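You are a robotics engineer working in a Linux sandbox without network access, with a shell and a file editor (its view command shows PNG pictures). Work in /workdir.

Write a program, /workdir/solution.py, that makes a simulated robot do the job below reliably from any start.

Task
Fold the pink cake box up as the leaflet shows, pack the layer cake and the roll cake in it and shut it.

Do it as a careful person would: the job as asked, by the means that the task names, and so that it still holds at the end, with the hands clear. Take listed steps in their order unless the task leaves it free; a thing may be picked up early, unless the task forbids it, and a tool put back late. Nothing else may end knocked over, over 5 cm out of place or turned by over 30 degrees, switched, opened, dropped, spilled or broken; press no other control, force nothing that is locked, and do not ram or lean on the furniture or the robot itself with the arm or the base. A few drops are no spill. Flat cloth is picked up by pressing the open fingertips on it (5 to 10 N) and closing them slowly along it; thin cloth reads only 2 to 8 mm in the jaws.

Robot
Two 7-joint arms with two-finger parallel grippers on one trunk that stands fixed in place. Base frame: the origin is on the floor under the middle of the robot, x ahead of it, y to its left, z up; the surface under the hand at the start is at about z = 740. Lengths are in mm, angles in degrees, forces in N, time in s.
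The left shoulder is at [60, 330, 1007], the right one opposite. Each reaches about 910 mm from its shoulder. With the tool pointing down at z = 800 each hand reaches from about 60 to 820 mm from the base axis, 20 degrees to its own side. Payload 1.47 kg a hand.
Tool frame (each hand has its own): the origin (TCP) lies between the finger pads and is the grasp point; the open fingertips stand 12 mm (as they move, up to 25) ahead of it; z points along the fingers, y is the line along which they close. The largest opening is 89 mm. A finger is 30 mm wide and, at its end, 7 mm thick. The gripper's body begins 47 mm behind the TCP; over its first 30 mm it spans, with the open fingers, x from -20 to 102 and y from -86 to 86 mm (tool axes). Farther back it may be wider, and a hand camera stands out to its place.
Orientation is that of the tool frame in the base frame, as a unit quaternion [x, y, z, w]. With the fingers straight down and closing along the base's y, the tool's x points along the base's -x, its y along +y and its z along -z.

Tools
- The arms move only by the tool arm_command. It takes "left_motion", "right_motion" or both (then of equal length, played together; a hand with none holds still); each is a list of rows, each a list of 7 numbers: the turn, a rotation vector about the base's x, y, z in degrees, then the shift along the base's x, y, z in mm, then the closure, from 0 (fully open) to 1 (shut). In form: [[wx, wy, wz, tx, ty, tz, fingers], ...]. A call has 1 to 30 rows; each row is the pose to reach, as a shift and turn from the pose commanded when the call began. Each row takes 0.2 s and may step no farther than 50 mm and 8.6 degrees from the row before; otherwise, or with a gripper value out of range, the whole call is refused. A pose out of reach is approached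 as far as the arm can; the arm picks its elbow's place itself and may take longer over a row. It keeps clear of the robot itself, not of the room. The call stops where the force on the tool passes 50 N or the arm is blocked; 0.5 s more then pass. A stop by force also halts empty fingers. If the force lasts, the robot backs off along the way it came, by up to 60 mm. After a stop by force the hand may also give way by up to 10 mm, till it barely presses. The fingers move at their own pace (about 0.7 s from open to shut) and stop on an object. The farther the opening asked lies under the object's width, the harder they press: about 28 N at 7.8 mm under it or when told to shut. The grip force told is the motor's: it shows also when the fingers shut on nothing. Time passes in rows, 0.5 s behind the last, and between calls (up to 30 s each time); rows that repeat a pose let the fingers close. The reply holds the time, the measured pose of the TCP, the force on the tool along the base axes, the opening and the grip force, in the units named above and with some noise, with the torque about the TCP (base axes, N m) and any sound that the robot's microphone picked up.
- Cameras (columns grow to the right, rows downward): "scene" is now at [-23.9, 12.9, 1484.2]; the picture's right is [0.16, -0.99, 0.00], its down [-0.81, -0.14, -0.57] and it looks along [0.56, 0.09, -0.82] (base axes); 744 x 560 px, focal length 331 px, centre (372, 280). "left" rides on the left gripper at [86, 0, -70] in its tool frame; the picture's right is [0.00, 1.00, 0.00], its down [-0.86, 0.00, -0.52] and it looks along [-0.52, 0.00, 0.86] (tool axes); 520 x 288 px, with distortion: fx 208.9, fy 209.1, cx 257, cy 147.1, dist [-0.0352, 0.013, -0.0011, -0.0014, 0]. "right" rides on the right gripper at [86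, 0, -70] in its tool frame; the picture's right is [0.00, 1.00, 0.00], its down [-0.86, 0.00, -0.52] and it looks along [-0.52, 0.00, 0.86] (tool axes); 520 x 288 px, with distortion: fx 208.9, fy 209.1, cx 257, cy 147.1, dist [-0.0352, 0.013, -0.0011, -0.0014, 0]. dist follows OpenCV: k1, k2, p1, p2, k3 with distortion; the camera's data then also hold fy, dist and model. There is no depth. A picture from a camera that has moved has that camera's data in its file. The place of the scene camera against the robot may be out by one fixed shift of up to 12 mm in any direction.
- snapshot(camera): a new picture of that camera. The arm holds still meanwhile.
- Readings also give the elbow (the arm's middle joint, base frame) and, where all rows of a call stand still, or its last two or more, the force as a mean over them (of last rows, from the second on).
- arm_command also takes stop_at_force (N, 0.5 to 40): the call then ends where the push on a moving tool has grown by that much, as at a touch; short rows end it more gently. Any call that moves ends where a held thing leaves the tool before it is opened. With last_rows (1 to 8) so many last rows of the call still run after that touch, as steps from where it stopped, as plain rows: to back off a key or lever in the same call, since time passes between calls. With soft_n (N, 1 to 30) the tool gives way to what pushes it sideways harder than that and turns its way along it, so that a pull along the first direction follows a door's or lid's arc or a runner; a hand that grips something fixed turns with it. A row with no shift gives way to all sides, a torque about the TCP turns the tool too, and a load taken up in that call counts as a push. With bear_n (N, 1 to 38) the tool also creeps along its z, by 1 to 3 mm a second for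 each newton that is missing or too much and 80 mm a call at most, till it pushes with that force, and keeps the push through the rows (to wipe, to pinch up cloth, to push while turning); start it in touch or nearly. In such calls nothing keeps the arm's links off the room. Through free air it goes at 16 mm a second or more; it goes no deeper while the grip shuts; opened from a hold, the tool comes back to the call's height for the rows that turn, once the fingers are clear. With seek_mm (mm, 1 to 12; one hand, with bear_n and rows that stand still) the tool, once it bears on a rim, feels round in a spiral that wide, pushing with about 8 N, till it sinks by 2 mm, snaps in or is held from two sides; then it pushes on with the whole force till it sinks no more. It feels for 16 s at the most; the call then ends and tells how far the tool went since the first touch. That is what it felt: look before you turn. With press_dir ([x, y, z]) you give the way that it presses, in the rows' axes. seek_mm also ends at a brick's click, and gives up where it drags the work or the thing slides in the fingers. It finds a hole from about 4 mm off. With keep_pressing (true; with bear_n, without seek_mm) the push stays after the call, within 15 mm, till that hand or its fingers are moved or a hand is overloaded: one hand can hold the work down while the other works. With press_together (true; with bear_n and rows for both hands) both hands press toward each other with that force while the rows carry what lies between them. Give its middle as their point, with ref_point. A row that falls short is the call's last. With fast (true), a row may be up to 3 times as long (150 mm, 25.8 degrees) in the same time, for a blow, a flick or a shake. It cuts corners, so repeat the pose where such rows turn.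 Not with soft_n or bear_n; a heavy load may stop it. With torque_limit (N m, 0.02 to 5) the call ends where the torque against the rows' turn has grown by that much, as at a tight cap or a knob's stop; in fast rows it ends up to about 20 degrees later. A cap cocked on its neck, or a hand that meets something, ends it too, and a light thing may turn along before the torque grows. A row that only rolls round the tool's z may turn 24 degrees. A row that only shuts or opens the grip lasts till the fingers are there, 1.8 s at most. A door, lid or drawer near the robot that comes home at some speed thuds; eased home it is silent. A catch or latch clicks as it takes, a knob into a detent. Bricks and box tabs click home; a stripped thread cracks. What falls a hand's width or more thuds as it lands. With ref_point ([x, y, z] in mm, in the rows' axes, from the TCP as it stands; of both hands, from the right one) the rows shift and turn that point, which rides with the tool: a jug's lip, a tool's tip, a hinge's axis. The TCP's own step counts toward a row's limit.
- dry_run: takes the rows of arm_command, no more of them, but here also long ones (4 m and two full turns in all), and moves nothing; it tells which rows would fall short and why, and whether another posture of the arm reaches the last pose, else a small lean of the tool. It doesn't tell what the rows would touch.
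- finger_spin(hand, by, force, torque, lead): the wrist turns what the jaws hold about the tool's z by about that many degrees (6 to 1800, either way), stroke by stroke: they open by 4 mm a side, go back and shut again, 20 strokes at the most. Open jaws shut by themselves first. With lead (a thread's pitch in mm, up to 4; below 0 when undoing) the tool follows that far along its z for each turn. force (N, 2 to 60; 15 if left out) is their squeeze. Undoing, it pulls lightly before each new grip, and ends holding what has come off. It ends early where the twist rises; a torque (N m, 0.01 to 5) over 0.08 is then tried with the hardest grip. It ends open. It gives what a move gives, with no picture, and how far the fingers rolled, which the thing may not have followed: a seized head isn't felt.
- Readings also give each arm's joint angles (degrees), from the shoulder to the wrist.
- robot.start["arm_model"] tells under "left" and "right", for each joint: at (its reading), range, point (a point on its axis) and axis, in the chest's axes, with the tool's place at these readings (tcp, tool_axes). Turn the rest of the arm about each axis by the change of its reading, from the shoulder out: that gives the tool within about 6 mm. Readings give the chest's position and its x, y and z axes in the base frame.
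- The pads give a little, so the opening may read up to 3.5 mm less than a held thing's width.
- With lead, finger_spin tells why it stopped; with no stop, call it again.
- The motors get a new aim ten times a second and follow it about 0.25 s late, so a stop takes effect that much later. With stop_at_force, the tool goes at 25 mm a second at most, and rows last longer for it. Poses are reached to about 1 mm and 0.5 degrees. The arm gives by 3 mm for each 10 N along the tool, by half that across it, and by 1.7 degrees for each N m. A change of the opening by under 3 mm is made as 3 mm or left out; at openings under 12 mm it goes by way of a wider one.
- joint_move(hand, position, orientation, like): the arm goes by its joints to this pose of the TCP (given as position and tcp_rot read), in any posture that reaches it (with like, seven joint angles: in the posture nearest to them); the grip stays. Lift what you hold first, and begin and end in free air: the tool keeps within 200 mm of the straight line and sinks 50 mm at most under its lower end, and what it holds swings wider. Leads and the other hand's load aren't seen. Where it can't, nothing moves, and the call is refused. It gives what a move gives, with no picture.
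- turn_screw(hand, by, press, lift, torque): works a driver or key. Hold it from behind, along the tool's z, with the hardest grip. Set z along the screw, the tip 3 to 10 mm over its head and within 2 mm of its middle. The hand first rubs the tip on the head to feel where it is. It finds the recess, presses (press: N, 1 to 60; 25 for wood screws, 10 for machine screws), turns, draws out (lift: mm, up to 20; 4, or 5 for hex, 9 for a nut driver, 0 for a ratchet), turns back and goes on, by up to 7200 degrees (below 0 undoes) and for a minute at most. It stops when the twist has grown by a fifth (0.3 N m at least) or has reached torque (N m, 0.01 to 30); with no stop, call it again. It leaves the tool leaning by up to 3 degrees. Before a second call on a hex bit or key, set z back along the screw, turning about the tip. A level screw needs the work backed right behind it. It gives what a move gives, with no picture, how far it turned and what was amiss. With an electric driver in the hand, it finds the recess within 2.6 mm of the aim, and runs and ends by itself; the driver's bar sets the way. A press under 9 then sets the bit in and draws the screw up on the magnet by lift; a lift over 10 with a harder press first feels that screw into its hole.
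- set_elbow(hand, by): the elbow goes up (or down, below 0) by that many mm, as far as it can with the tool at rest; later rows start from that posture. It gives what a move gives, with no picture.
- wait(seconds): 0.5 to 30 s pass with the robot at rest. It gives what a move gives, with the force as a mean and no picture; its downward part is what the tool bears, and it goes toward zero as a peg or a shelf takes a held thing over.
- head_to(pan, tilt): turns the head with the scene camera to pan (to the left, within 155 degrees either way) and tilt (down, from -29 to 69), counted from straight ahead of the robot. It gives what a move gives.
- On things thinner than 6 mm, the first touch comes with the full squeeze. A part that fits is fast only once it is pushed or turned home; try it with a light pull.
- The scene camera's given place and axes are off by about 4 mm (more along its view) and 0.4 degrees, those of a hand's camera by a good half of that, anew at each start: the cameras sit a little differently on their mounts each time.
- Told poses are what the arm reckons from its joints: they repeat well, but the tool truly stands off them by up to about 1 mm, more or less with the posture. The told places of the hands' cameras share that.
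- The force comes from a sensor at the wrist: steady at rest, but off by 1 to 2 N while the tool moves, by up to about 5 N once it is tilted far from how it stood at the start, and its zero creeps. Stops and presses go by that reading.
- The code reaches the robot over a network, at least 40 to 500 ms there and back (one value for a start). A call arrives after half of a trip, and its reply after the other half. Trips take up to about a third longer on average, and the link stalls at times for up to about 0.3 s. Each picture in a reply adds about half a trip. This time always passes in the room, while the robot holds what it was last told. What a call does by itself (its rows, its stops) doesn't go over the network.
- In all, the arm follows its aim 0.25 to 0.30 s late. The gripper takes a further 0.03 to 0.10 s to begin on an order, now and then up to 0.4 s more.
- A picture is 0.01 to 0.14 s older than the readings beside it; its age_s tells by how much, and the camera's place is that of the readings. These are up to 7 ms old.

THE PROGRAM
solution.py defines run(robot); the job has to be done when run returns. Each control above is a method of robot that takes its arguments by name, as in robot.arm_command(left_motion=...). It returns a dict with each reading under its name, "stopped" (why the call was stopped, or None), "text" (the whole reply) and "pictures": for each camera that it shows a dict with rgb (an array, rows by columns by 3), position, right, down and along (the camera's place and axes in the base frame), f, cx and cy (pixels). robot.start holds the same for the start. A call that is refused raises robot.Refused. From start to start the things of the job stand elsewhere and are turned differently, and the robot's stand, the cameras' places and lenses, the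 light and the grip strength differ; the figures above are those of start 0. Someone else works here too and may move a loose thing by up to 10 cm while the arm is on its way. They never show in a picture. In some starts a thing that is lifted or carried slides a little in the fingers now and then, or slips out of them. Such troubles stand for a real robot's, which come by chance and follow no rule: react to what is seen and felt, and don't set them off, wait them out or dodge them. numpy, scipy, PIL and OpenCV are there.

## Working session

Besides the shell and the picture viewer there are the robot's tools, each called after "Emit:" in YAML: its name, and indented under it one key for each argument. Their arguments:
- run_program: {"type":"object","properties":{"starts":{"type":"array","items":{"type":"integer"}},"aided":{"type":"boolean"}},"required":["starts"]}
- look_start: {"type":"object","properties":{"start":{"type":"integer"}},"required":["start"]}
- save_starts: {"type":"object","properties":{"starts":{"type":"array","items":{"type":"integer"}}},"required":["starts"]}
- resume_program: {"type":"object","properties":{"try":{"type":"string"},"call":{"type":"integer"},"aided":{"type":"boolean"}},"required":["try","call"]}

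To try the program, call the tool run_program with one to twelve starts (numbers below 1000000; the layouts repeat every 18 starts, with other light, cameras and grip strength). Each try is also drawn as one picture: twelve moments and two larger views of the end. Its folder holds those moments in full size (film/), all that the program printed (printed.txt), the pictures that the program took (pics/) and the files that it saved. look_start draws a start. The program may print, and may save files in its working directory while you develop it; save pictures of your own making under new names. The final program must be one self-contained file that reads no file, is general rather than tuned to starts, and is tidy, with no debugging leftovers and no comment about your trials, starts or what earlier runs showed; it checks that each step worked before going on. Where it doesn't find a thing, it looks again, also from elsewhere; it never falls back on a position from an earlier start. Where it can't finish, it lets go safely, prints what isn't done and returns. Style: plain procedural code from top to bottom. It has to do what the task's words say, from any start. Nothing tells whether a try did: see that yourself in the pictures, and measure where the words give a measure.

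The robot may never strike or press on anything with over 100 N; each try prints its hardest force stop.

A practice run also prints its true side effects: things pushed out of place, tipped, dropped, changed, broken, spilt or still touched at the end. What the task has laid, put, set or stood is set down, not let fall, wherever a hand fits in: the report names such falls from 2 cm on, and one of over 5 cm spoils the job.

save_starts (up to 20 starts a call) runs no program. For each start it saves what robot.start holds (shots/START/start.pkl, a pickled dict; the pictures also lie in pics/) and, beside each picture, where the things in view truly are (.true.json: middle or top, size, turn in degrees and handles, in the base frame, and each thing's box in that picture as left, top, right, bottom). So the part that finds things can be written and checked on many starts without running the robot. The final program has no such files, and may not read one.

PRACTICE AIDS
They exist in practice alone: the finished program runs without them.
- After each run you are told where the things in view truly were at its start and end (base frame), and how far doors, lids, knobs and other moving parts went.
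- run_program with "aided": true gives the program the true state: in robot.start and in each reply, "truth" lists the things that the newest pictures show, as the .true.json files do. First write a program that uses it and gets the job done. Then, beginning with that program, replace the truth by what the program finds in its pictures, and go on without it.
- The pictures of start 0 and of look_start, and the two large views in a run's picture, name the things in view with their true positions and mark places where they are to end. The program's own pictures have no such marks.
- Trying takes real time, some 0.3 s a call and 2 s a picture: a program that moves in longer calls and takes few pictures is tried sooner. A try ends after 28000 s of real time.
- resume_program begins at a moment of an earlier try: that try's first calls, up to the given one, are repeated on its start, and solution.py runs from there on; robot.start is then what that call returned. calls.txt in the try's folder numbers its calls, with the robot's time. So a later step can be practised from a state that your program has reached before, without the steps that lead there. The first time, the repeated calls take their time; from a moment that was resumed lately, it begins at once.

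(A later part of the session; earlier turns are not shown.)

```bash
cd /workdir && cat src/c_eyes.py src/d_find.py src/dev.py; cat x2.py; cat rs.py; cat build.sh
```

```text
# ---------------------------------------------------------------- seeing

FINE = 3
WOOD = vec(0.26, -0.36)


def wood_hue(hues):
    wood = WOOD
    for _ in range(4):
        alike = hues[np.linalg.norm(hues - wood, axis=2) < 0.17]
        wood = np.median(alike, axis=0) if len(alike) > 400 else wood
    return wood


def develop(picture, woods):
    """A picture freed of distortion, with how much each pixel looks like each thing (-1 to 1).

    The table's hue in all pictures of this camera so far (woods) tells its colour cast.
    """
    K = vec((picture['f'], 0, picture['cx']), (0, picture.get('fy', picture['f']), picture['cy']), (0, 0, 1))
    rgb = cv2.undistort(picture['rgb'], K, vec(*picture.get('dist', (0, 0, 0, 0, 0))))
    light = np.log(cv2.GaussianBlur(rgb.astype(np.float32), (0, 0), 0.8) + 4)
    hues = light[..., ::2] - light[..., 1:2]
    woods.append(wood_hue(hues[::3, ::3]))
    red, blue = np.moveaxis(np.float32(hues + WOOD - np.median(woods, axis=0)), 2, 0)
    lit = (light[..., 0] - 3.8) / 0.3
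    likeness = {
        'card': [(blue + 0.13) / 0.2, (red + 0.6 * blue - 0.12) / 0.1, (0.55 - red + blue) / 0.2, (0.68 - red) / 0.15, lit],
        'wood': [(red - blue - 0.24) / 0.12, lit + 1],
        'layer cake': [(red + blue - 0.78) / 0.25, (blue - 0.04) / 0.1],
        'roll cake': [(-red - 0.6 * blue - 0.24) / 0.12, (-0.25 - blue) / 0.15]}
    view = {name: np.clip(np.min(tests, axis=0), -1, 1) for name, tests in likeness.items()}
    for name in CAKE_HEIGHT:
        # A cake tells neither for nor against the box, nor glare for or against a cake.
        view['card'] = np.maximum(view['card'], np.minimum(view[name], 0))
        view[name] = np.maximum(view[name], np.clip((light[..., 1] - 4.85) / 0.2, -1, 0))
    view.update(K=K, eye=vec(*picture['position']), axes=np.column_stack([picture['right'], picture['down'], picture['along']]))
    return view


def project(view, points):
    local = (points - view['eye']) @ view['axes']
    return (local[..., :2] / np.maximum(local[..., 2:], 10)) @ view['K'][:2, :2] + view['K'][:2, 2]


def sample(view, thing, points):
    pixels = project(view, points).astype(np.float32)
    return cv2.remap(view[thing], pixels[..., 0], pixels[..., 1], cv2.INTER_LINEAR, borderValue=0)


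def cover_counter(view, thing, faces):
    """A function that sums the likeness under the silhouette of faces near the given ones."""
    pixels = project(view, np.vstack(faces))
    size = view[thing].shape[::-1]
    low = np.clip(pixels.min(0) - 45, 0, np.subtract(size, 2)).astype(int)
    high = np.clip(pixels.max(0) + 45, low + 2, size).astype(int)
    patch = cv2.resize(view[thing][low[1]:high[1], low[0]:high[0]], None, fx=FINE, fy=FINE)
    ends = np.cumsum([len(face) for face in faces])[:-1]

    def cover(faces):
        corners = (project(view, np.vstack(faces)) - low + 0.5) * FINE - 0.5
        mask = np.zeros(patch.shape, np.uint8)
        for outline in np.split(np.int32(np.round(np.clip(corners, -2e4, 2e4) * 16)), ends):
            cv2.fillPoly(mask, [outline], 1, shift=4)
        count = cv2.countNonZero(mask)
        return cv2.mean(patch, mask)[0] * count / FINE ** 2, count / FINE ** 2
    return cover


def climb(worth, start, steps, halvings=5):
    """Pattern search for the highest worth, along single and paired directions."""
    best, top = vec(*start), worth(vec(*start))
    single = np.diag(vec(*steps))
    paired = [single[i] + s * single[j] for i in range(min(3, len(best))) for j in range(i + 1, len(best)) for s in (1, -1)]
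    for scale in 0.5 ** np.arange(halvings + 1):
        for sweep in range(12):
            before = top
            for direction in list(single) + (paired if sweep else []):
                for sign in (scale, -scale):
                    while (value := worth(best + sign * direction)) > top:
                        best, top = best + sign * direction, value
            if sweep and top - before < 0.5:
                break
    return best


def fit(view, thing, shape, start, steps, pull=0):
    """Fits shape(numbers) to the view; also tells the likeness under its silhouette, summed and as a mean."""
    cover = cover_counter(view, thing, shape(vec(*start)))
    best = climb(lambda numbers: cover(shape(numbers))[0] - np.sum(pull * np.abs(numbers - start)), start, steps)
    worth, pixels = cover(shape(best))
    return best, worth, worth / max(pixels, 1)


def search(view, thing, spots, guess, span, swing_by):
    """The (x, y, yaw) near a guess at which most of these spots have the thing's colour."""
    shifts = np.mgrid[-span[0]:span[0] + 1:8, -span[1]:span[1] + 1:8, 0:1].reshape(3, -1).T + vec(*guess[:2], 0)
    found = []
    for yaw in guess[2] + np.arange(-swing_by, swing_by + 1, 6):
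        worth = sample(view, thing, shifts[:, None] + spots @ turn(yaw).T).sum(1)
        found.append((worth.max(), *shifts[worth.argmax(), :2], yaw))
    return vec(*max(found)[1:])


# ---------------------------------------------------------------- finding things

CAKE_HEIGHT = {'layer cake': 34, 'roll cake': 35}
CAKE_SIZE, BOARD_SIZE, BOARD_HEIGHT = vec(140, 42), vec(180, 100), 12
WELL_SEEN = 0.2


def photograph(camera):
    view = develop(state['robot'].snapshot(camera=camera)['pictures'][camera], state['woods'].setdefault(camera, []))
    if camera == 'scene':
        correct(view, state['correction'])
    else:
        for thing in ('card', 'wood'):
            view[thing][165:, 225:295] = view[thing][225:, 190:330] = view[thing][250:] = 0
    return view


def correct(view, correction):
    view['eye'], view['axes'] = view['eye'] + correction[:3], turn(correction[3]) @ view['axes']
    return view


def card_spots(folds):
    return np.vstack([face + k * (face.mean(0) - face) for face in box_faces((0, 0, 0), folds) for k in (0.15, 0.5)])


def box_in(view, expected, span=120, swing_by=30):
    """The box's pose and folds in a view, and how well it fills its silhouette.

    The named folds are tried both as expected and as they were before; the latter must fit clearly better to win.
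    """
    names = list(expected)

    def folds(angles):
        return {**state['folds'], **dict(zip(names, angles))}

    def best_fit(angles):
        poses = [search(view, 'card', card_spots(folds(angles)), state['pose'], (span, span), swing_by), state['pose']]
        return max((fit(view, 'card', lambda numbers: box_faces(numbers[:3], folds(numbers[3:])), np.r_[pose, angles],
                        [6, 6, 2] + [16] * len(names), vec(0, 0, 0, *[0.2] * len(names))) for pose in poses),
                   key=lambda result: result[1])
    found = best_fit(list(expected.values()))
    before = best_fit([state['folds'].get(name, 0) for name in names]) if names else found
    numbers, _, filled = before if before[1] > found[1] + 60 else found
    return numbers[:3], folds(numbers[3:]), filled


def look(expected=(), span=120, swing_by=30):
    """Updates the box's pose, and the folds that are expected to have changed."""
    for _ in range(2):
        pose, folds, filled = box_in(photograph('scene'), dict(expected), span, swing_by)
        if filled > WELL_SEEN:
            state['pose'], state['folds'] = pose, folds
            return
        stand_aside()
        span, swing_by = 280, 90
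    raise RuntimeError('the box is not to be seen')


def table_edge(view, near):
    """The x of the table's front edge, where the wood ends."""
    xs, ys = np.arange(180, near[0] - 40), near[1] + np.arange(-280, 280, 4)
    points = np.stack(np.broadcast_arrays(xs[:, None], ys, TABLE), -1)
    wood = np.where(sample(view, 'card', points) > -0.5, 0, sample(view, 'wood', points))
    return xs[np.argmin(np.cumsum(wood.sum(1)))] + 3


def survey():
    """Measures the flat blank and the table's edge with a hand camera, and corrects the scene camera by it.

    Two views from opposite sides cancel the errors of the hand camera's mount.
    """
    s, poses, edges = 1 if state['pose'][1] > 40 else -1, [], []
    above = (*state['pose'][:2], 0)
    for way in (1, -1):
        play({s: [waypoint((30, 0, 240), down(), 0, above), waypoint((30, way * 15, 240), down(90 * way, 6), 0, above)]}, hold=2)
        view = photograph(HAND[s])
        poses.append(box_in(view, {})[0])
        edges.append(table_edge(view, poses[-1]))
    park(s)
    if np.linalg.norm(poses[0] - poses[1]) > 20:
        raise RuntimeError('the two views of the blank disagree')
    # Glare can hide the wood near the edge, which only ever makes the edge seem farther.
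    state['pose'], state['edge'] = np.mean(poses, 0), min(np.mean(edges), min(edges) + 4)
    state['correction'] = np.zeros(4)
    view, faces = photograph('scene'), box_faces(state['pose'], {})
    cover = cover_counter(view, 'card', faces)

    def worth(c):
        return cover([(face - view['eye'] - c[:3]) @ turn(c[3]) + view['eye'] for face in faces])[0] - 0.2 * abs(c[2])
    state['correction'] = climb(worth, np.zeros(4), (4, 4, 4, 0.3))


def cake_faces(name, place):
    """The coloured faces of a cake at (x, y, height of its underside, yaw)."""
    if name == 'layer cake':
        half, section = 67, vec((-19.5, 31), (-19.5, 34), (19.5, 34), (19.5, 31))
    else:
        half, section = 69, vec(*[(21 * c, 17.5 + 17.5 * n) for c, n in map(cos_sin, range(0, 360, 30))])
    ends = [np.c_[np.full(len(section), end), section] @ turn(place[3]).T + place[:3] for end in (-half, half)]
    return ends + [vec(ends[0][i - 1], ends[0][i], ends[1][i], ends[1][i - 1]) for i in range(len(section))]


def cake_in(view, name, guess, span, rise=0):
    """Where the view shows the cake near the guess, or None. With rise, its height is fitted too."""
    spots = np.mgrid[-60:61:20, -12:13:12, 0:1].reshape(3, -1).T + vec(0, 0, guess[2] + CAKE_HEIGHT[name] - 3)
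    x, y, yaw = search(view, name, spots, guess[[0, 1, 3]], span, 90)
    place, _, filled = fit(view, name, lambda p: cake_faces(name, p), (x, y, guess[2], yaw), (4, 4, rise, 3))
    return place if filled > WELL_SEEN else None


def find_cake(name):
    """Looks over the whole table with the scene camera, then with the hands' cameras."""
    stand_aside()
    guess = vec(600, 0, TABLE + BOARD_HEIGHT, 0)
    place = cake_in(photograph('scene'), name, guess, (350, 650))
    for s in HAND:
        if place is None:
            play({s: [(vec(520, s * 400, 1080), down(0, 25), 0)]}, hold=2)
            place = cake_in(photograph(HAND[s]), name, guess, (350, 650))
    if place is None:
        raise RuntimeError('the %s is not to be seen' % name)
    return place


def gap(points, place, size):
    """Least distance from the points to a rectangle at (x, y, height, yaw); below 0 inside it."""
    out = np.abs((points[:, :2] - place[:2]) @ turn(place[3])[:2, :2]) - size / 2
    return np.min(np.linalg.norm(np.maximum(out, 0), axis=1) + np.minimum(out.max(1), 0))


def area(u_from, u_to, v_from, v_to):
    return np.mgrid[u_from:u_to:30j, v_from:v_to:50j].reshape(2, -1).T


BLANK = np.vstack([np.linspace(panel[3][i - 1], panel[3][i], 12) for panel in PANELS.values() for i in range(len(panel[3]))])


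def placed(points, pose):
    return points @ turn(pose[2])[:2, :2].T + pose[:2]


def in_box_frame(point):
    return (point[:2] - state['pose'][:2]) @ turn(state['pose'][2])[:2, :2]


def room(pose, card=BLANK, hands=BLANK):
    """How far the card keeps from the boards, and the hands' low reach from the cakes on them."""
    return min(min(gap(placed(card, pose), board, BOARD_SIZE), gap(placed(hands, pose), board, CAKE_SIZE))
               for board in state['boards'].values())


def roomy_pose(xs, y, leeway, card=BLANK, hands=BLANK):
    """A square pose with room to work in, at the farthest of these x and as near to y as can be."""
    return max((vec(x, y + aside, 0) for x in xs for aside in range(-leeway, leeway + 1, 6)),
               key=lambda pose: min(room(pose, card, hands), 22) + 0.03 * pose[0] - 0.1 * abs(pose[1] - y))


# ---- practice overlay
import json, pickle, builtins, time
np.set_printoptions(precision=1, suppress=True, linewidth=200)
LOG = []
def print(*a, **k):
    text = ' '.join(map(str, a))
    open('dev.txt', 'a').write(text + '\n')
    if LOUD or text.startswith(('Trouble', 'Not', 'The', 'FAIL', 'done')): builtins.print(text[:170])
LOUD = False
NAMES = {'front wall': 'front', 'back wall': 'back', 'lid': 'lid', 'tuck flap': 'tuck'}
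for _s in ('left', 'right'):
    NAMES.update({_s + ' ' + a: _s + ' ' + b for a, b in (('front ear', 'front ear'), ('back ear', 'back ear'), ('lid wing', 'wing'), ('outer wall', 'outer'), ('wall top', 'top'), ('inner wall', 'inner'))})
TRUE = {'folds': {}}
def short(k): return ''.join(w[0] for w in k.split()).upper() if ' ' in k else k
_call = call
def call(control, **a):
    r = _call(control, **a)
    if r.get('stopped') and 'as much as' not in r['stopped']: print('   [stop]', state['task'], r['stopped'][:110])
    if 'short' in r['text']: print('   [short]', state['task'], control, [re.findall(r'[^\n]*short[^\n]*', r['text'])[0][:230]], [np.round(r[h + '_position']).tolist() for h in HAND.values() if h + '_motion' in a])
    return r
class Spy:
    def __init__(self, robot): self.robot = robot
    def __getattr__(self, k): return getattr(self.robot, k)
    def snapshot(self, **a):
        r = self.robot.snapshot(**a)
        t = r.get('truth') or []
        t = t.get('things', t) if isinstance(t, dict) else t
        T = {x['name'].replace('pink cake box ', ''): x for x in t}
        TRUE['folds'] = {NAMES[k]: v['now'] for k, v in T.items() if k in NAMES}
        if 'pink cake box' in T:
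            b = T['pink cake box']; TRUE['pose'] = vec(*b['centre'][:2], (b['yaw'] + 270) % 360 - 180); TRUE['tilt'] = b['tilt']
        for k in CAKE_HEIGHT:
            if k in T: TRUE[k] = vec(*T[k]['centre'][:2], T[k]['foot_top_z'][0], T[k]['yaw'])
        LOG.append(pickle.loads(pickle.dumps(dict(task=state['task'], camera=a['camera'], true=TRUE, time=state['reading']['time_s'], state={k: v for k, v in state.items() if k not in ('robot', 'reading')}))))
        pickle.dump(LOG, open('log.pkl', 'wb'))
        return r
_run = run
def run(robot): _run(Spy(robot))
_look = look
def look(expected=(), **k):
    _look(expected, **k)
    LOG[-1]['expected'] = dict(expected); LOG[-1]['after'] = dict(pose=state['pose'].copy(), folds=dict(state['folds'])); pickle.dump(LOG, open('log.pkl', 'wb'))
    if 'pose' in TRUE:
        print('%4d' % state['reading']['time_s'], state['task'][:18], TRUE['pose'], 'err', state['pose'] - TRUE['pose'], ' '.join('%s=%.0f/%.0f' % (short(n), TRUE['folds'].get(n, np.nan), state['folds'][n]) for n in dict(expected)))
        if USE_TRUTH and 'edge' in state: state['pose'] = TRUE['pose'].copy(); state['folds'].update({**dict(expected), **TRUE['folds']})
    else: print('%4d' % state['reading']['time_s'], state['task'][:18], state['pose'], ' '.join('%s=%.0f' % (short(n), state['folds'][n]) for n in dict(expected)))
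_survey = survey
def survey():
    _survey(); print('     survey', state['pose'] - TRUE.get('pose', 0), 'edge %.1f' % state['edge'], 'corr', state['correction'])
_cake_in = cake_in
def cake_in(view, name, *a):
    p = _cake_in(view, name, *a)
    if name in TRUE:
        e = None if p is None else p - TRUE[name]
        if e is not None: e[3] = (e[3] + 90) % 180 - 90
        print('     ', LOG[-1]['camera'], name[:5], TRUE[name], 'err', e)
    return p
_ears = ears_folded
def ears_folded(s):
    ok = _ears(s); print('      front ear by hand %.0f' % state['folds'][HAND[s] + ' front ear']); return ok

_grasp = grasp
def grasp(s, name, place):
    f = reading(s, 'gripper_force'); _grasp(s, name, place); print('      grip %.1f at %.1f/%.1f tips %.1f (shut %.0f)' % (reading(s, 'gripper_force'), reading(s, 'gripper_width'), state[s][2], tips_height(s), f))

def resume(robot, run_name, time_s, openings=(0, 0)):
    L = pickle.load(open('/workdir/runs/%s/log.pkl' % run_name, 'rb'))
    l = [l for l in L if l['time'] <= time_s + 0.5][-1]
    state.clear(); state.update(l['state']); state.update(robot=Spy(robot), reading=robot.start)
    for s, o in zip(HAND, openings): state[s] = (*measured(s), o)
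def trace(pictures=()):
    global call
    inner = call
    def call(control, **a):
        r = inner(control, **a); out = '%5.1f %s' % (r['time_s'], control[:3])
        for s, h in HAND.items():
            p, R = measured(s); B = turn(state['pose'][2]); w = r[h + '_gripper_width']
            tip = (p + R[:, 2] * tip_ahead(w) - (*state['pose'][:2], TABLE)) @ B
            if h + '_motion' in a or control != 'arm_command':
                e = ''
                if h + '_motion' in a:
                    m = a[h + '_motion'][-1]; e = 'e%s r%.1f' % ((p - state[s][0] - m[3:6]).round(1), np.degrees(np.linalg.norm(rotation_between(Rotation.from_rotvec(np.radians(m[:3])).as_matrix() @ state[s][1], R))))
                out += ' | %s %s w%.1f %s q%s' % (h[0], tip.round(), w, e, np.round(r[h + '_joint angles']).astype(int).tolist())
            out += ' F%s%s' % (h[0], np.round(r[h + '_force']).astype(int).tolist())
        t = r.get('truth') or []; t = t.get('things', t) if isinstance(t, dict) else t
        print(out, ' '.join('%s=%.0f' % (short(NAMES[x['name'][14:]]), x['now']) for x in t if x['name'][14:] in NAMES and NAMES[x['name'][14:]] in pictures))
        return r
def angles(names=None):
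    t = state['reading'].get('truth') or []; t = t.get('things', t) if isinstance(t, dict) else t
    d = {NAMES[x['name'][14:]]: x['now'] for x in t if x['name'][14:] in NAMES}
    b = [x for x in t if x['name'] == 'pink cake box']
    return ' '.join('%s=%.0f' % (short(k), d[k]) for k in sorted(d) if names is None or k in names) + (' box%s t%s' % (b[0]['centre'], b[0]['tilt']) if b else '')
def step(s, pose, names=None, **k):
    path(s, [pose], **k); p, R = measured(s)
    print(np.round(pose[0][1:]), 'o%.0f/%.1f' % (pose[2] if len(pose) > 2 else 0, reading(s, 'gripper_width')), 'e', (p - state[s][0])[1:], 'F', np.round(reading(s, 'force')), angles(names))

def say(w, s=1, names=None):
    print('      ', w, 'w %.1f' % reading(s, 'gripper_width'), np.round(reading(s, 'force')), angles(names or [HAND[s] + k for k in (' top', ' inner', ' back ear', ' front ear', ' outer')] + ['front']))
def watched(f, cams=('scene', 'left')):
    def g(*a):
        global call
        keep = call
        def call(control, **k):
            r = keep(control, **k); out = '%5.1f' % r['time_s']; T = {}
            for c in cams:
                t = state['robot'].robot.snapshot(camera=c).get('truth') or []; t = t.get('things', t) if isinstance(t, dict) else t
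                T.update({x['name'].replace('pink cake box ', ''): x for x in t})
            for s, h in HAND.items():
                if h + '_motion' in k:
                    p, R = measured(s); tip = (p + R[:, 2] * tip_ahead(r[h + '_gripper_width']) - (*state['pose'][:2], TABLE)) @ turn(state['pose'][2])
                    out += ' %s%s F%s' % (h[0], tip.round().astype(int).tolist(), np.round(r[h + '_force']).astype(int).tolist())
            out += ' ' + ' '.join('%s=%.0f' % (short(NAMES[n]), T[n]['now']) for n in T if NAMES.get(n) in ('lid', 'tuck', 'front', 'back', 'left wing', 'right wing'))
            if 'pink cake box' in T: out += ' box%s %.0f' % (T['pink cake box']['centre'][:2], T['pink cake box']['yaw'] + 90)
            if 'layer cake' in T and 'push' in state['task']: out += ' cake%s' % T['layer cake']['centre'][:2]
            print(out); return r
        try: f(*a)
        finally: call = keep
    return g
shut_lid = watched(shut_lid)
_ls = lid_shut
def lid_shut():
    ok = _ls(); print('   side view: lid %.1f tuck %.1f' % (state['folds']['lid'], state['folds']['tuck']), ok, TRUE['folds'].get('lid'), LOG[-2]['true']['folds'].get('lid'), LOG[-2]['true']['folds'].get('tuck')); return ok
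"""rs.py RUN 'first task' ['task to stop at'] [extra.py]: builds solution.py to resume a run at a task"""
import sys, pickle, os
run, first = sys.argv[1:3]; last = sys.argv[3] if len(sys.argv) > 3 else ''
L = pickle.load(open(f'runs/{run}/log.pkl', 'rb'))
k = next((i for i, l in enumerate(L) if l['task'] == first), len(L)) - 1
t = L[k]['time']
calls = [l.split() for l in open(f'runs/{run}/calls.txt') if l[0].isdigit() or l.strip()[:1].isdigit()]
n = next(int(c[0]) for c in calls if c[3] == 'snapshot' and float(c[1]) >= t - 0.05)
open('tmp/resume.py', 'w').write(f'''
_attempt = attempt
class Enough(Exception): pass
def attempt(what, *a, **k):
    if what == {first!r}: SKIP.clear()
    if what == {last!r}: raise Enough
    if not SKIP: _attempt(what, *a, **k)
SKIP = [1]; LOUD = True
def run(robot):
    L = pickle.load(open('/workdir/runs/{run}/log.pkl', 'rb'))[:{k + 1}]; LOG.extend(L)
    state.clear(); state.update(L[-1]['state']); state.update(robot=Spy(robot), reading=robot.start)
    state.setdefault('woods', {{}}); state.setdefault('packed', {{}})
    if 'after' in L[-1]: state.update(L[-1]['after'])
    else: state['pose'] = L[-1]['true']['pose']; state['folds'].update(L[-1].get('expected', {{}}))
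    if 'push the layer' in {first!r}: packed('layer cake', 0, 0)
    try:
        fold_box(); pack_and_shut(); print('done')
    except Enough: pass
    except RuntimeError as e: print('FAILED', state['task'], e); retreat()
''' + (open(sys.argv[4]).read() if len(sys.argv) > 4 else ''))
os.system('./build.sh False tmp/resume.py'); print('call', n, 't', t, 'after', L[k]['task'])
#!/bin/bash
cd /workdir/src; cat a_geom.py b_arm.py c_eyes.py d_find.py e_steps.py f_run.py > ../solution.py
if [ -n "$1" ]; then cat dev.py >> ../solution.py; echo "USE_TRUTH = $1" >> ../solution.py; fi
if [ -n "$2" ]; then cat ../$2 >> ../solution.py; fi
cd ..; python3 -c "exec(open('solution.py').read())"
```

```bash
cd /workdir && cat runs/081_start8/dev.txt | tail -90 | cut -c1-220
```

```text
      scene layer [417.   3. 742. -90.] err [-3.5  0.   0.   1.9]
 741 push the layer cak [438.   1.  -4.] err [-4.6 -1.8  1.2] 
      scene layer [469.   1. 742. -92.] err [ 0.2  2.2  0.  -0.6]
      scene roll  [ 612. -313.  752.  -51.] err [ 0.4 -2.1  0.   0.9]
      right roll  [ 612. -313.  752.  -51.] err [-3.9  2.   5.6 -0.3]
      right roll  [ 612. -313.  752.  -51.] err [-3.9  2.4  6.3 -0.1]
      grip 2.9 at 36.7/36.0 tips 25.4 (shut 19)
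      right roll  [ 363. -217.  782.  -93.] err [-0.9  0.4  0.6  0.9]
 784 pack the roll cake [438.   1.  -4.] err [-3.6 -1.8  1.2] 
      scene roll  [415.  -1. 741. -93.] err [ 5.4 -2.8  1.   4. ]
787.8 front=91 RW=96 LW=98 tuck=47 lid=-1 box[438.0, 1.0] -4
790.4 l[-70, -1, 32] F[0, -1, 0] front=91 back=90 lid=-1 RW=96 LW=98 tuck=47 box[438.0, 1.0] -4
797.3 r[40, 1, 128] F[0, 0, 0] front=91 lid=29 tuck=42 LW=98 RW=96 back=91 box[438.0, 1.0] -4
800.2 r[86, 1, 35] F[0, 0, 0] front=91 back=91 lid=29 LW=98 RW=96 tuck=42 box[438.0, 1.0] -4
802.2 r[77, 0, 35] F[2, 0, 1] front=91 back=91 lid=29 LW=98 RW=96 tuck=42 box[432.0, 1.0] -4
805.1 l[-43, -1, 184] F[0, -1, 0] back=91 tuck=42 lid=29 LW=98 RW=96 front=91 box[432.0, 1.0] -4
809.2 l[-52, -1, 162] F[0, -1, 0] back=91 tuck=42 lid=29 LW=98 RW=96 front=91 box[432.0, 1.0] -4
811.6 l[-53, -1, 151] F[0, -1, 1] back=91 tuck=48 lid=30 LW=98 RW=96 front=91 box[432.0, 1.0] -4
814.0 l[-52, -1, 140] F[-1, 0, 1] back=91 tuck=58 lid=33 LW=98 RW=96 front=91 box[432.0, 1.0] -4
816.4 l[-48, -1, 130] F[-2, -1, 1] back=90 tuck=79 lid=33 front=91 LW=98 RW=96 box[432.0, 1.0] -4
818.8 l[-38, -1, 123] F[-2, -1, 2] back=90 tuck=101 lid=31 front=91 RW=96 LW=98 box[432.0, 1.0] -4
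821.2 l[-31, -1, 120] F[-4, 0, 5] back=90 tuck=114 lid=30 front=91 RW=96 LW=98 box[432.0, 1.0] -4
824.0 l[-40, -1, 96] F[-5, -2, 4] tuck=114 back=90 lid=53 front=91 RW=96 LW=98 box[432.0, 0.0] -3
827.3 l[-46, -1, 88] F[-5, 0, 3] tuck=114 back=90 front=91 lid=60 RW=96 LW=98 box[432.0, 0.0] -3
830.2 l[-54, -1, 83] F[-3, -1, 2] tuck=114 back=90 front=91 lid=60 RW=96 LW=98 box[432.0, 0.0] -3
833.3 l[-62, -1, 58] F[-3, 0, 1] tuck=114 back=90 front=90 lid=68 RW=96 LW=98 box[432.0, 0.0] -3
835.5 l[-125, -1, 131] F[0, -1, 0] back=91 lid=38 tuck=68 LW=98 RW=96 front=90 box[431.0, 0.0] -3
837.6 r[101, 0, 150] F[0, 0, 0] lid=38 tuck=68 front=90 back=91 LW=98 RW=96 box[431.0, 0.0] -3
840.6 lid=38 tuck=68 back=91 LW=98 RW=96 front=90 box[431.0, 0.0] -3
 843 shut the lid [431.   0.  -3.] err [-3.4 -0.7  0.3] lid=38/84 tuck=68/90 back=91/87
 849 shut the lid [431.   0.  -3.] err [-3.1 -1.5 -0.1] 
   side view: lid 43.6 tuck 55.0 False 38.2 38.2 68.0
854.6 tuck=68 front=90 lid=38 LW=98 RW=96 box[431.0, 0.0] -3
859.0 r[86, 1, 35] F[0, 0, 0] back=91 lid=38 tuck=68 RW=96 LW=98 front=90 box[431.0, 0.0] -3
861.0 r[76, 1, 35] F[1, 0, 0] back=91 lid=38 tuck=68 LW=98 RW=96 front=90 box[426.0, 1.0] -4
864.5 l[-45, -1, 184] F[0, -1, 0] back=91 tuck=68 lid=38 LW=98 RW=96 front=90 box[425.0, 1.0] -4
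868.5 l[-53, -1, 161] F[0, -1, 0] back=91 tuck=68 lid=38 RW=96 front=90 LW=98 box[425.0, 1.0] -4
871.0 l[-54, -1, 151] F[0, -1, 0] back=91 tuck=68 lid=38 LW=98 RW=96 front=90 box[425.0, 1.0] -4
873.4 l[-53, -1, 140] F[0, -1, 0] tuck=68 back=91 lid=38 LW=98 RW=96 front=90 box[425.0, 1.0] -4
875.8 l[-48, -1, 129] F[0, -1, 0] tuck=68 back=91 lid=38 front=90 RW=96 LW=98 box[425.0, 1.0] -4
878.2 l[-40, -2, 122] F[-2, -1, 2] tuck=100 back=90 lid=38 front=90 RW=96 LW=98 box[425.0, 1.0] -4
880.6 l[-33, -1, 121] F[-6, 1, 7] tuck=114 back=89 lid=37 front=90 RW=96 LW=98 box[425.0, 0.0] -4
883.9 l[-41, -2, 95] F[-5, -1, 3] tuck=107 back=89 lid=61 front=90 RW=96 LW=98 box[426.0, 0.0] -4
887.3 l[-47, -1, 88] F[-5, 0, 2] tuck=111 back=90 front=90 lid=62 RW=96 box[426.0, 0.0] -4
890.3 l[-55, -1, 83] F[-2, 0, 1] tuck=113 back=90 front=90 lid=62 RW=96 LW=98 box[426.0, 0.0] -4
893.2 l[-64, -1, 58] F[-3, 0, 1] back=90 tuck=114 front=90 lid=70 RW=96 LW=98 box[426.0, 0.0] -4
895.4 l[-126, -1, 130] F[0, -1, 0] back=91 lid=40 tuck=68 RW=96 front=90 LW=98 box[425.0, 0.0] -4
897.5 r[100, 0, 149] F[0, 0, -1] tuck=68 lid=40 front=90 back=91 RW=96 LW=98 box[425.0, 0.0] -4
900.4 lid=40 tuck=68 back=91 RW=96 LW=98 front=90 box[425.0, 0.0] -4
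 903 shut the lid [425.   0.  -4.] err [-2.6 -0.9  1.2] lid=40/85 tuck=68/90 back=91/88
 909 shut the lid [425.   0.  -4.] err [-2.6 -1.1  1.1] 
   side view: lid 43.6 tuck 55.0 False 40.3 40.3 68.1
914.2 tuck=68 front=90 lid=40 LW=98 RW=96 box[425.0, 0.0] -4
918.8 r[86, 1, 35] F[0, 0, 0] back=91 lid=40 tuck=68 LW=98 RW=96 front=90 box[425.0, 0.0] -4
920.9 r[76, 1, 35] F[0, 0, 0] back=91 lid=40 tuck=68 RW=96 LW=98 front=90 box[419.0, 1.0] -3
924.5 l[-44, -1, 184] F[0, -1, 0] back=91 tuck=68 lid=40 RW=96 LW=98 front=90 box[419.0, 1.0] -3
928.5 l[-53, -1, 161] F[0, -1, 0] back=91 tuck=68 lid=40 RW=96 front=90 box[419.0, 1.0] -3
930.9 l[-54, -1, 151] F[0, -1, 0] back=91 tuck=68 lid=40 RW=96 front=90 LW=98 box[419.0, 1.0] -3
933.4 l[-53, -1, 140] F[0, -1, 0] tuck=68 back=91 lid=40 RW=96 LW=98 front=90 box[419.0, 1.0] -3
935.8 l[-48, -1, 129] F[0, -1, 0] tuck=68 back=91 lid=40 front=90 RW=96 LW=98 box[419.0, 1.0] -3
938.2 l[-40, -1, 122] F[-3, 0, 3] tuck=97 back=90 lid=41 front=90 RW=96 LW=98 box[419.0, 1.0] -3
940.6 l[-34, -2, 122] F[-8, 2, 8] tuck=114 back=88 lid=41 front=90 RW=96 LW=98 box[420.0, 0.0] -3
943.4 l[-42, -2, 95] F[-4, -1, 2] tuck=107 back=90 lid=63 front=90 RW=96 LW=98 box[420.0, 0.0] -3
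946.5 l[-48, -1, 87] F[-4, -2, 2] tuck=104 back=90 front=90 lid=70 RW=96 box[420.0, 0.0] -3
949.5 l[-55, -1, 82] F[-3, -1, 1] tuck=101 back=90 front=90 lid=72 RW=96 box[420.0, 0.0] -3
952.5 l[-64, -1, 58] F[-4, 0, 2] tuck=98 back=90 front=90 lid=79 RW=96 box[420.0, 0.0] -3
954.5 l[-126, 0, 130] F[0, -1, 0] back=90 lid=74 tuck=101 RW=96 front=90 box[419.0, 0.0] -3
956.5 r[100, 1, 150] F[0, 0, -1] tuck=101 lid=74 front=90 back=90 RW=96 box[419.0, 0.0] -3
959.5 lid=74 back=90 RW=96 tuck=101 front=90 LW=98 box[419.0, 0.0] -3
 963 shut the lid [425.   0.  -4.] err [-8.8 -2.4  1.6] lid=74/85 tuck=101/90 back=90/88
 969 shut the lid [425.   0.  -4.] err [-8.8 -2.4  1.6] 
   side view: lid 76.7 tuck 90.0 False 73.6 73.6 100.6
FAILED shut the lid it did not work in 3 tries
```

```bash
cd /workdir && cat mos.py; ls runs/081_start8/pics | grep png | sed -n 1,60p | tr '\n' ' '; grep -n "snapshot" runs/081_start8/calls.txt | sed -n '/ 82[0-9]\./p' | head
```

```text
import sys,cv2,numpy as np,glob
# mos.py run idx...   (idx = number in the order of pictures taken by the program)
run=sys.argv[1]; ims=[]
files=[f for f in sorted(glob.glob(f'runs/{run}/pics/*.png')) if '/000_' not in f]
for k in sys.argv[2:]:
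    f=files[int(k)]; im=cv2.imread(f)
    if 'scene' in f: im=cv2.resize(im[130:400,192:552],(520,390),interpolation=cv2.INTER_CUBIC)
    else: im=np.vstack([im,np.zeros((102,520,3),np.uint8)])
    cv2.putText(im,k+' '+f[-14:-4],(5,18),0,0.5,(0,255,255),1); ims.append(im)
n=3 if len(ims)>4 else 2
while len(ims)%n: ims.append(np.zeros_like(ims[0]))
cv2.imwrite('tmp/m.png',np.vstack([np.hstack(ims[i:i+n]) for i in range(0,len(ims),n)]))
295_scene.png 296_scene.png 307_scene.png 308_scene.png 311_scene.png 313_right.png 315_right.png 322_scene.png 323_right.png 330_scene.png 331_scene.png 333_scene.png 334_left.png 336_scene.png 337_left.png 339_scene.png 340_left.png 342_scene.png 343_left.png 345_scene.png 346_left.png 348_scene.png 349_left.png 351_scene.png 352_left.png 354_scene.png 355_left.png 357_scene.png 358_left.png 360_scene.png 361_left.png 363_scene.png 364_left.png 366_scene.png 367_left.png 369_scene.png 370_left.png 372_scene.png 373_left.png 375_scene.png 376_left.png 378_scene.png 379_left.png 381_scene.png 382_left.png 384_scene.png 385_left.png 387_scene.png 388_left.png 390_scene.png 392_left.png 394_scene.png 396_scene.png 397_left.png 399_scene.png 400_left.png 402_scene.png 403_left.png 405_scene.png 406_left.png 321:321 821.4 s snapshot
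322:322 821.6 s snapshot
324:324 824.2 s snapshot
325:325 824.5 s snapshot
327:327 827.4 s snapshot
328:328 827.7 s snapshot
```

```bash
cd /workdir && sed -n 300,340p runs/081_start8/calls.txt; ls runs/081_start8/pics | grep png | tr '\n' ' '
```

```text
300 802.4 s snapshot
301 802.6 s snapshot
302 805.1 s arm_command
303 805.3 s snapshot
304 805.6 s snapshot
305 809.2 s arm_command
306 809.4 s snapshot
307 809.6 s snapshot
308 811.6 s arm_command
309 811.7 s snapshot
310 812.0 s snapshot
311 814.0 s arm_command
312 814.2 s snapshot
313 814.4 s snapshot
314 816.4 s arm_command
315 816.6 s snapshot
316 816.8 s snapshot
317 818.8 s arm_command
318 819.0 s snapshot
319 819.2 s snapshot
320 821.2 s arm_command
321 821.4 s snapshot
322 821.6 s snapshot
323 824.0 s arm_command
324 824.2 s snapshot
325 824.5 s snapshot
326 827.3 s arm_command
327 827.4 s snapshot
328 827.7 s snapshot
329 830.2 s arm_command
330 830.4 s snapshot
331 830.7 s snapshot
332 833.3 s arm_command
333 833.4 s snapshot
334 833.8 s snapshot
335 835.5 s arm_command
336 835.6 s snapshot
337 835.9 s snapshot
338 837.6 s arm_command
339 837.8 s snapshot
340 838.1 s snapshot
295_scene.png 296_scene.png 307_scene.png 308_scene.png 311_scene.png 313_right.png 315_right.png 322_scene.png 323_right.png 330_scene.png 331_scene.png 333_scene.png 334_left.png 336_scene.png 337_left.png 339_scene.png 340_left.png 342_scene.png 343_left.png 345_scene.png 346_left.png 348_scene.png 349_left.png 351_scene.png 352_left.png 354_scene.png 355_left.png 357_scene.png 358_left.png 360_scene.png 361_left.png 363_scene.png 364_left.png 366_scene.png 367_left.png 369_scene.png 370_left.png 372_scene.png 373_left.png 375_scene.png 376_left.png 378_scene.png 379_left.png 381_scene.png 382_left.png 384_scene.png 385_left.png 387_scene.png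 388_left.png 390_scene.png 392_left.png 394_scene.png 396_scene.png 397_left.png 399_scene.png 400_left.png 402_scene.png 403_left.png 405_scene.png 406_left.png 408_scene.png 409_left.png 411_scene.png 412_left.png 414_scene.png 415_left.png 417_scene.png 418_left.png 420_scene.png 421_left.png 423_scene.png 424_left.png 426_scene.png 427_left.png 429_scene.png 430_left.png 432_scene.png 433_left.png 435_scene.png 436_left.png 438_scene.png 439_left.png 441_scene.png 442_left.png 444_scene.png 445_left.png 447_scene.png 449_left.png 451_scene.png 453_scene.png 454_left.png 456_scene.png 457_left.png 459_scene.png 460_left.png 462_scene.png 463_left.png 465_scene.png 466_left.png 468_scene.png 469_left.png 471_scene.png 472_left.png 474_scene.png 475_left.png 477_scene.png 478_left.png 480_scene.png 481_left.png 483_scene.png 484_left.png 486_scene.png 487_left.png 489_scene.png 490_left.png 492_scene.png 493_left.png 495_scene.png 496_left.png 498_scene.png 499_left.png 501_scene.png 502_left.png 504_scene.png 506_left.png 508_scene.png 
```

```bash
cd /workdir && python3 -c "
import cv2,numpy as np
ims=[]
for n in (367,370,373,376,379,382):
    im=cv2.imread(f'runs/081_start8/pics/{n}_left.png'); cv2.putText(im,str(n),(5,18),0,0.5,(0,255,255),1); ims.append(cv2.resize(im,None,fx=1.4,fy=1.4))
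cv2.imwrite('tmp/m.png',np.vstack([np.hstack(ims[i:i+2]) for i in (0,2,4)]))"
```

```text
(no output)
```

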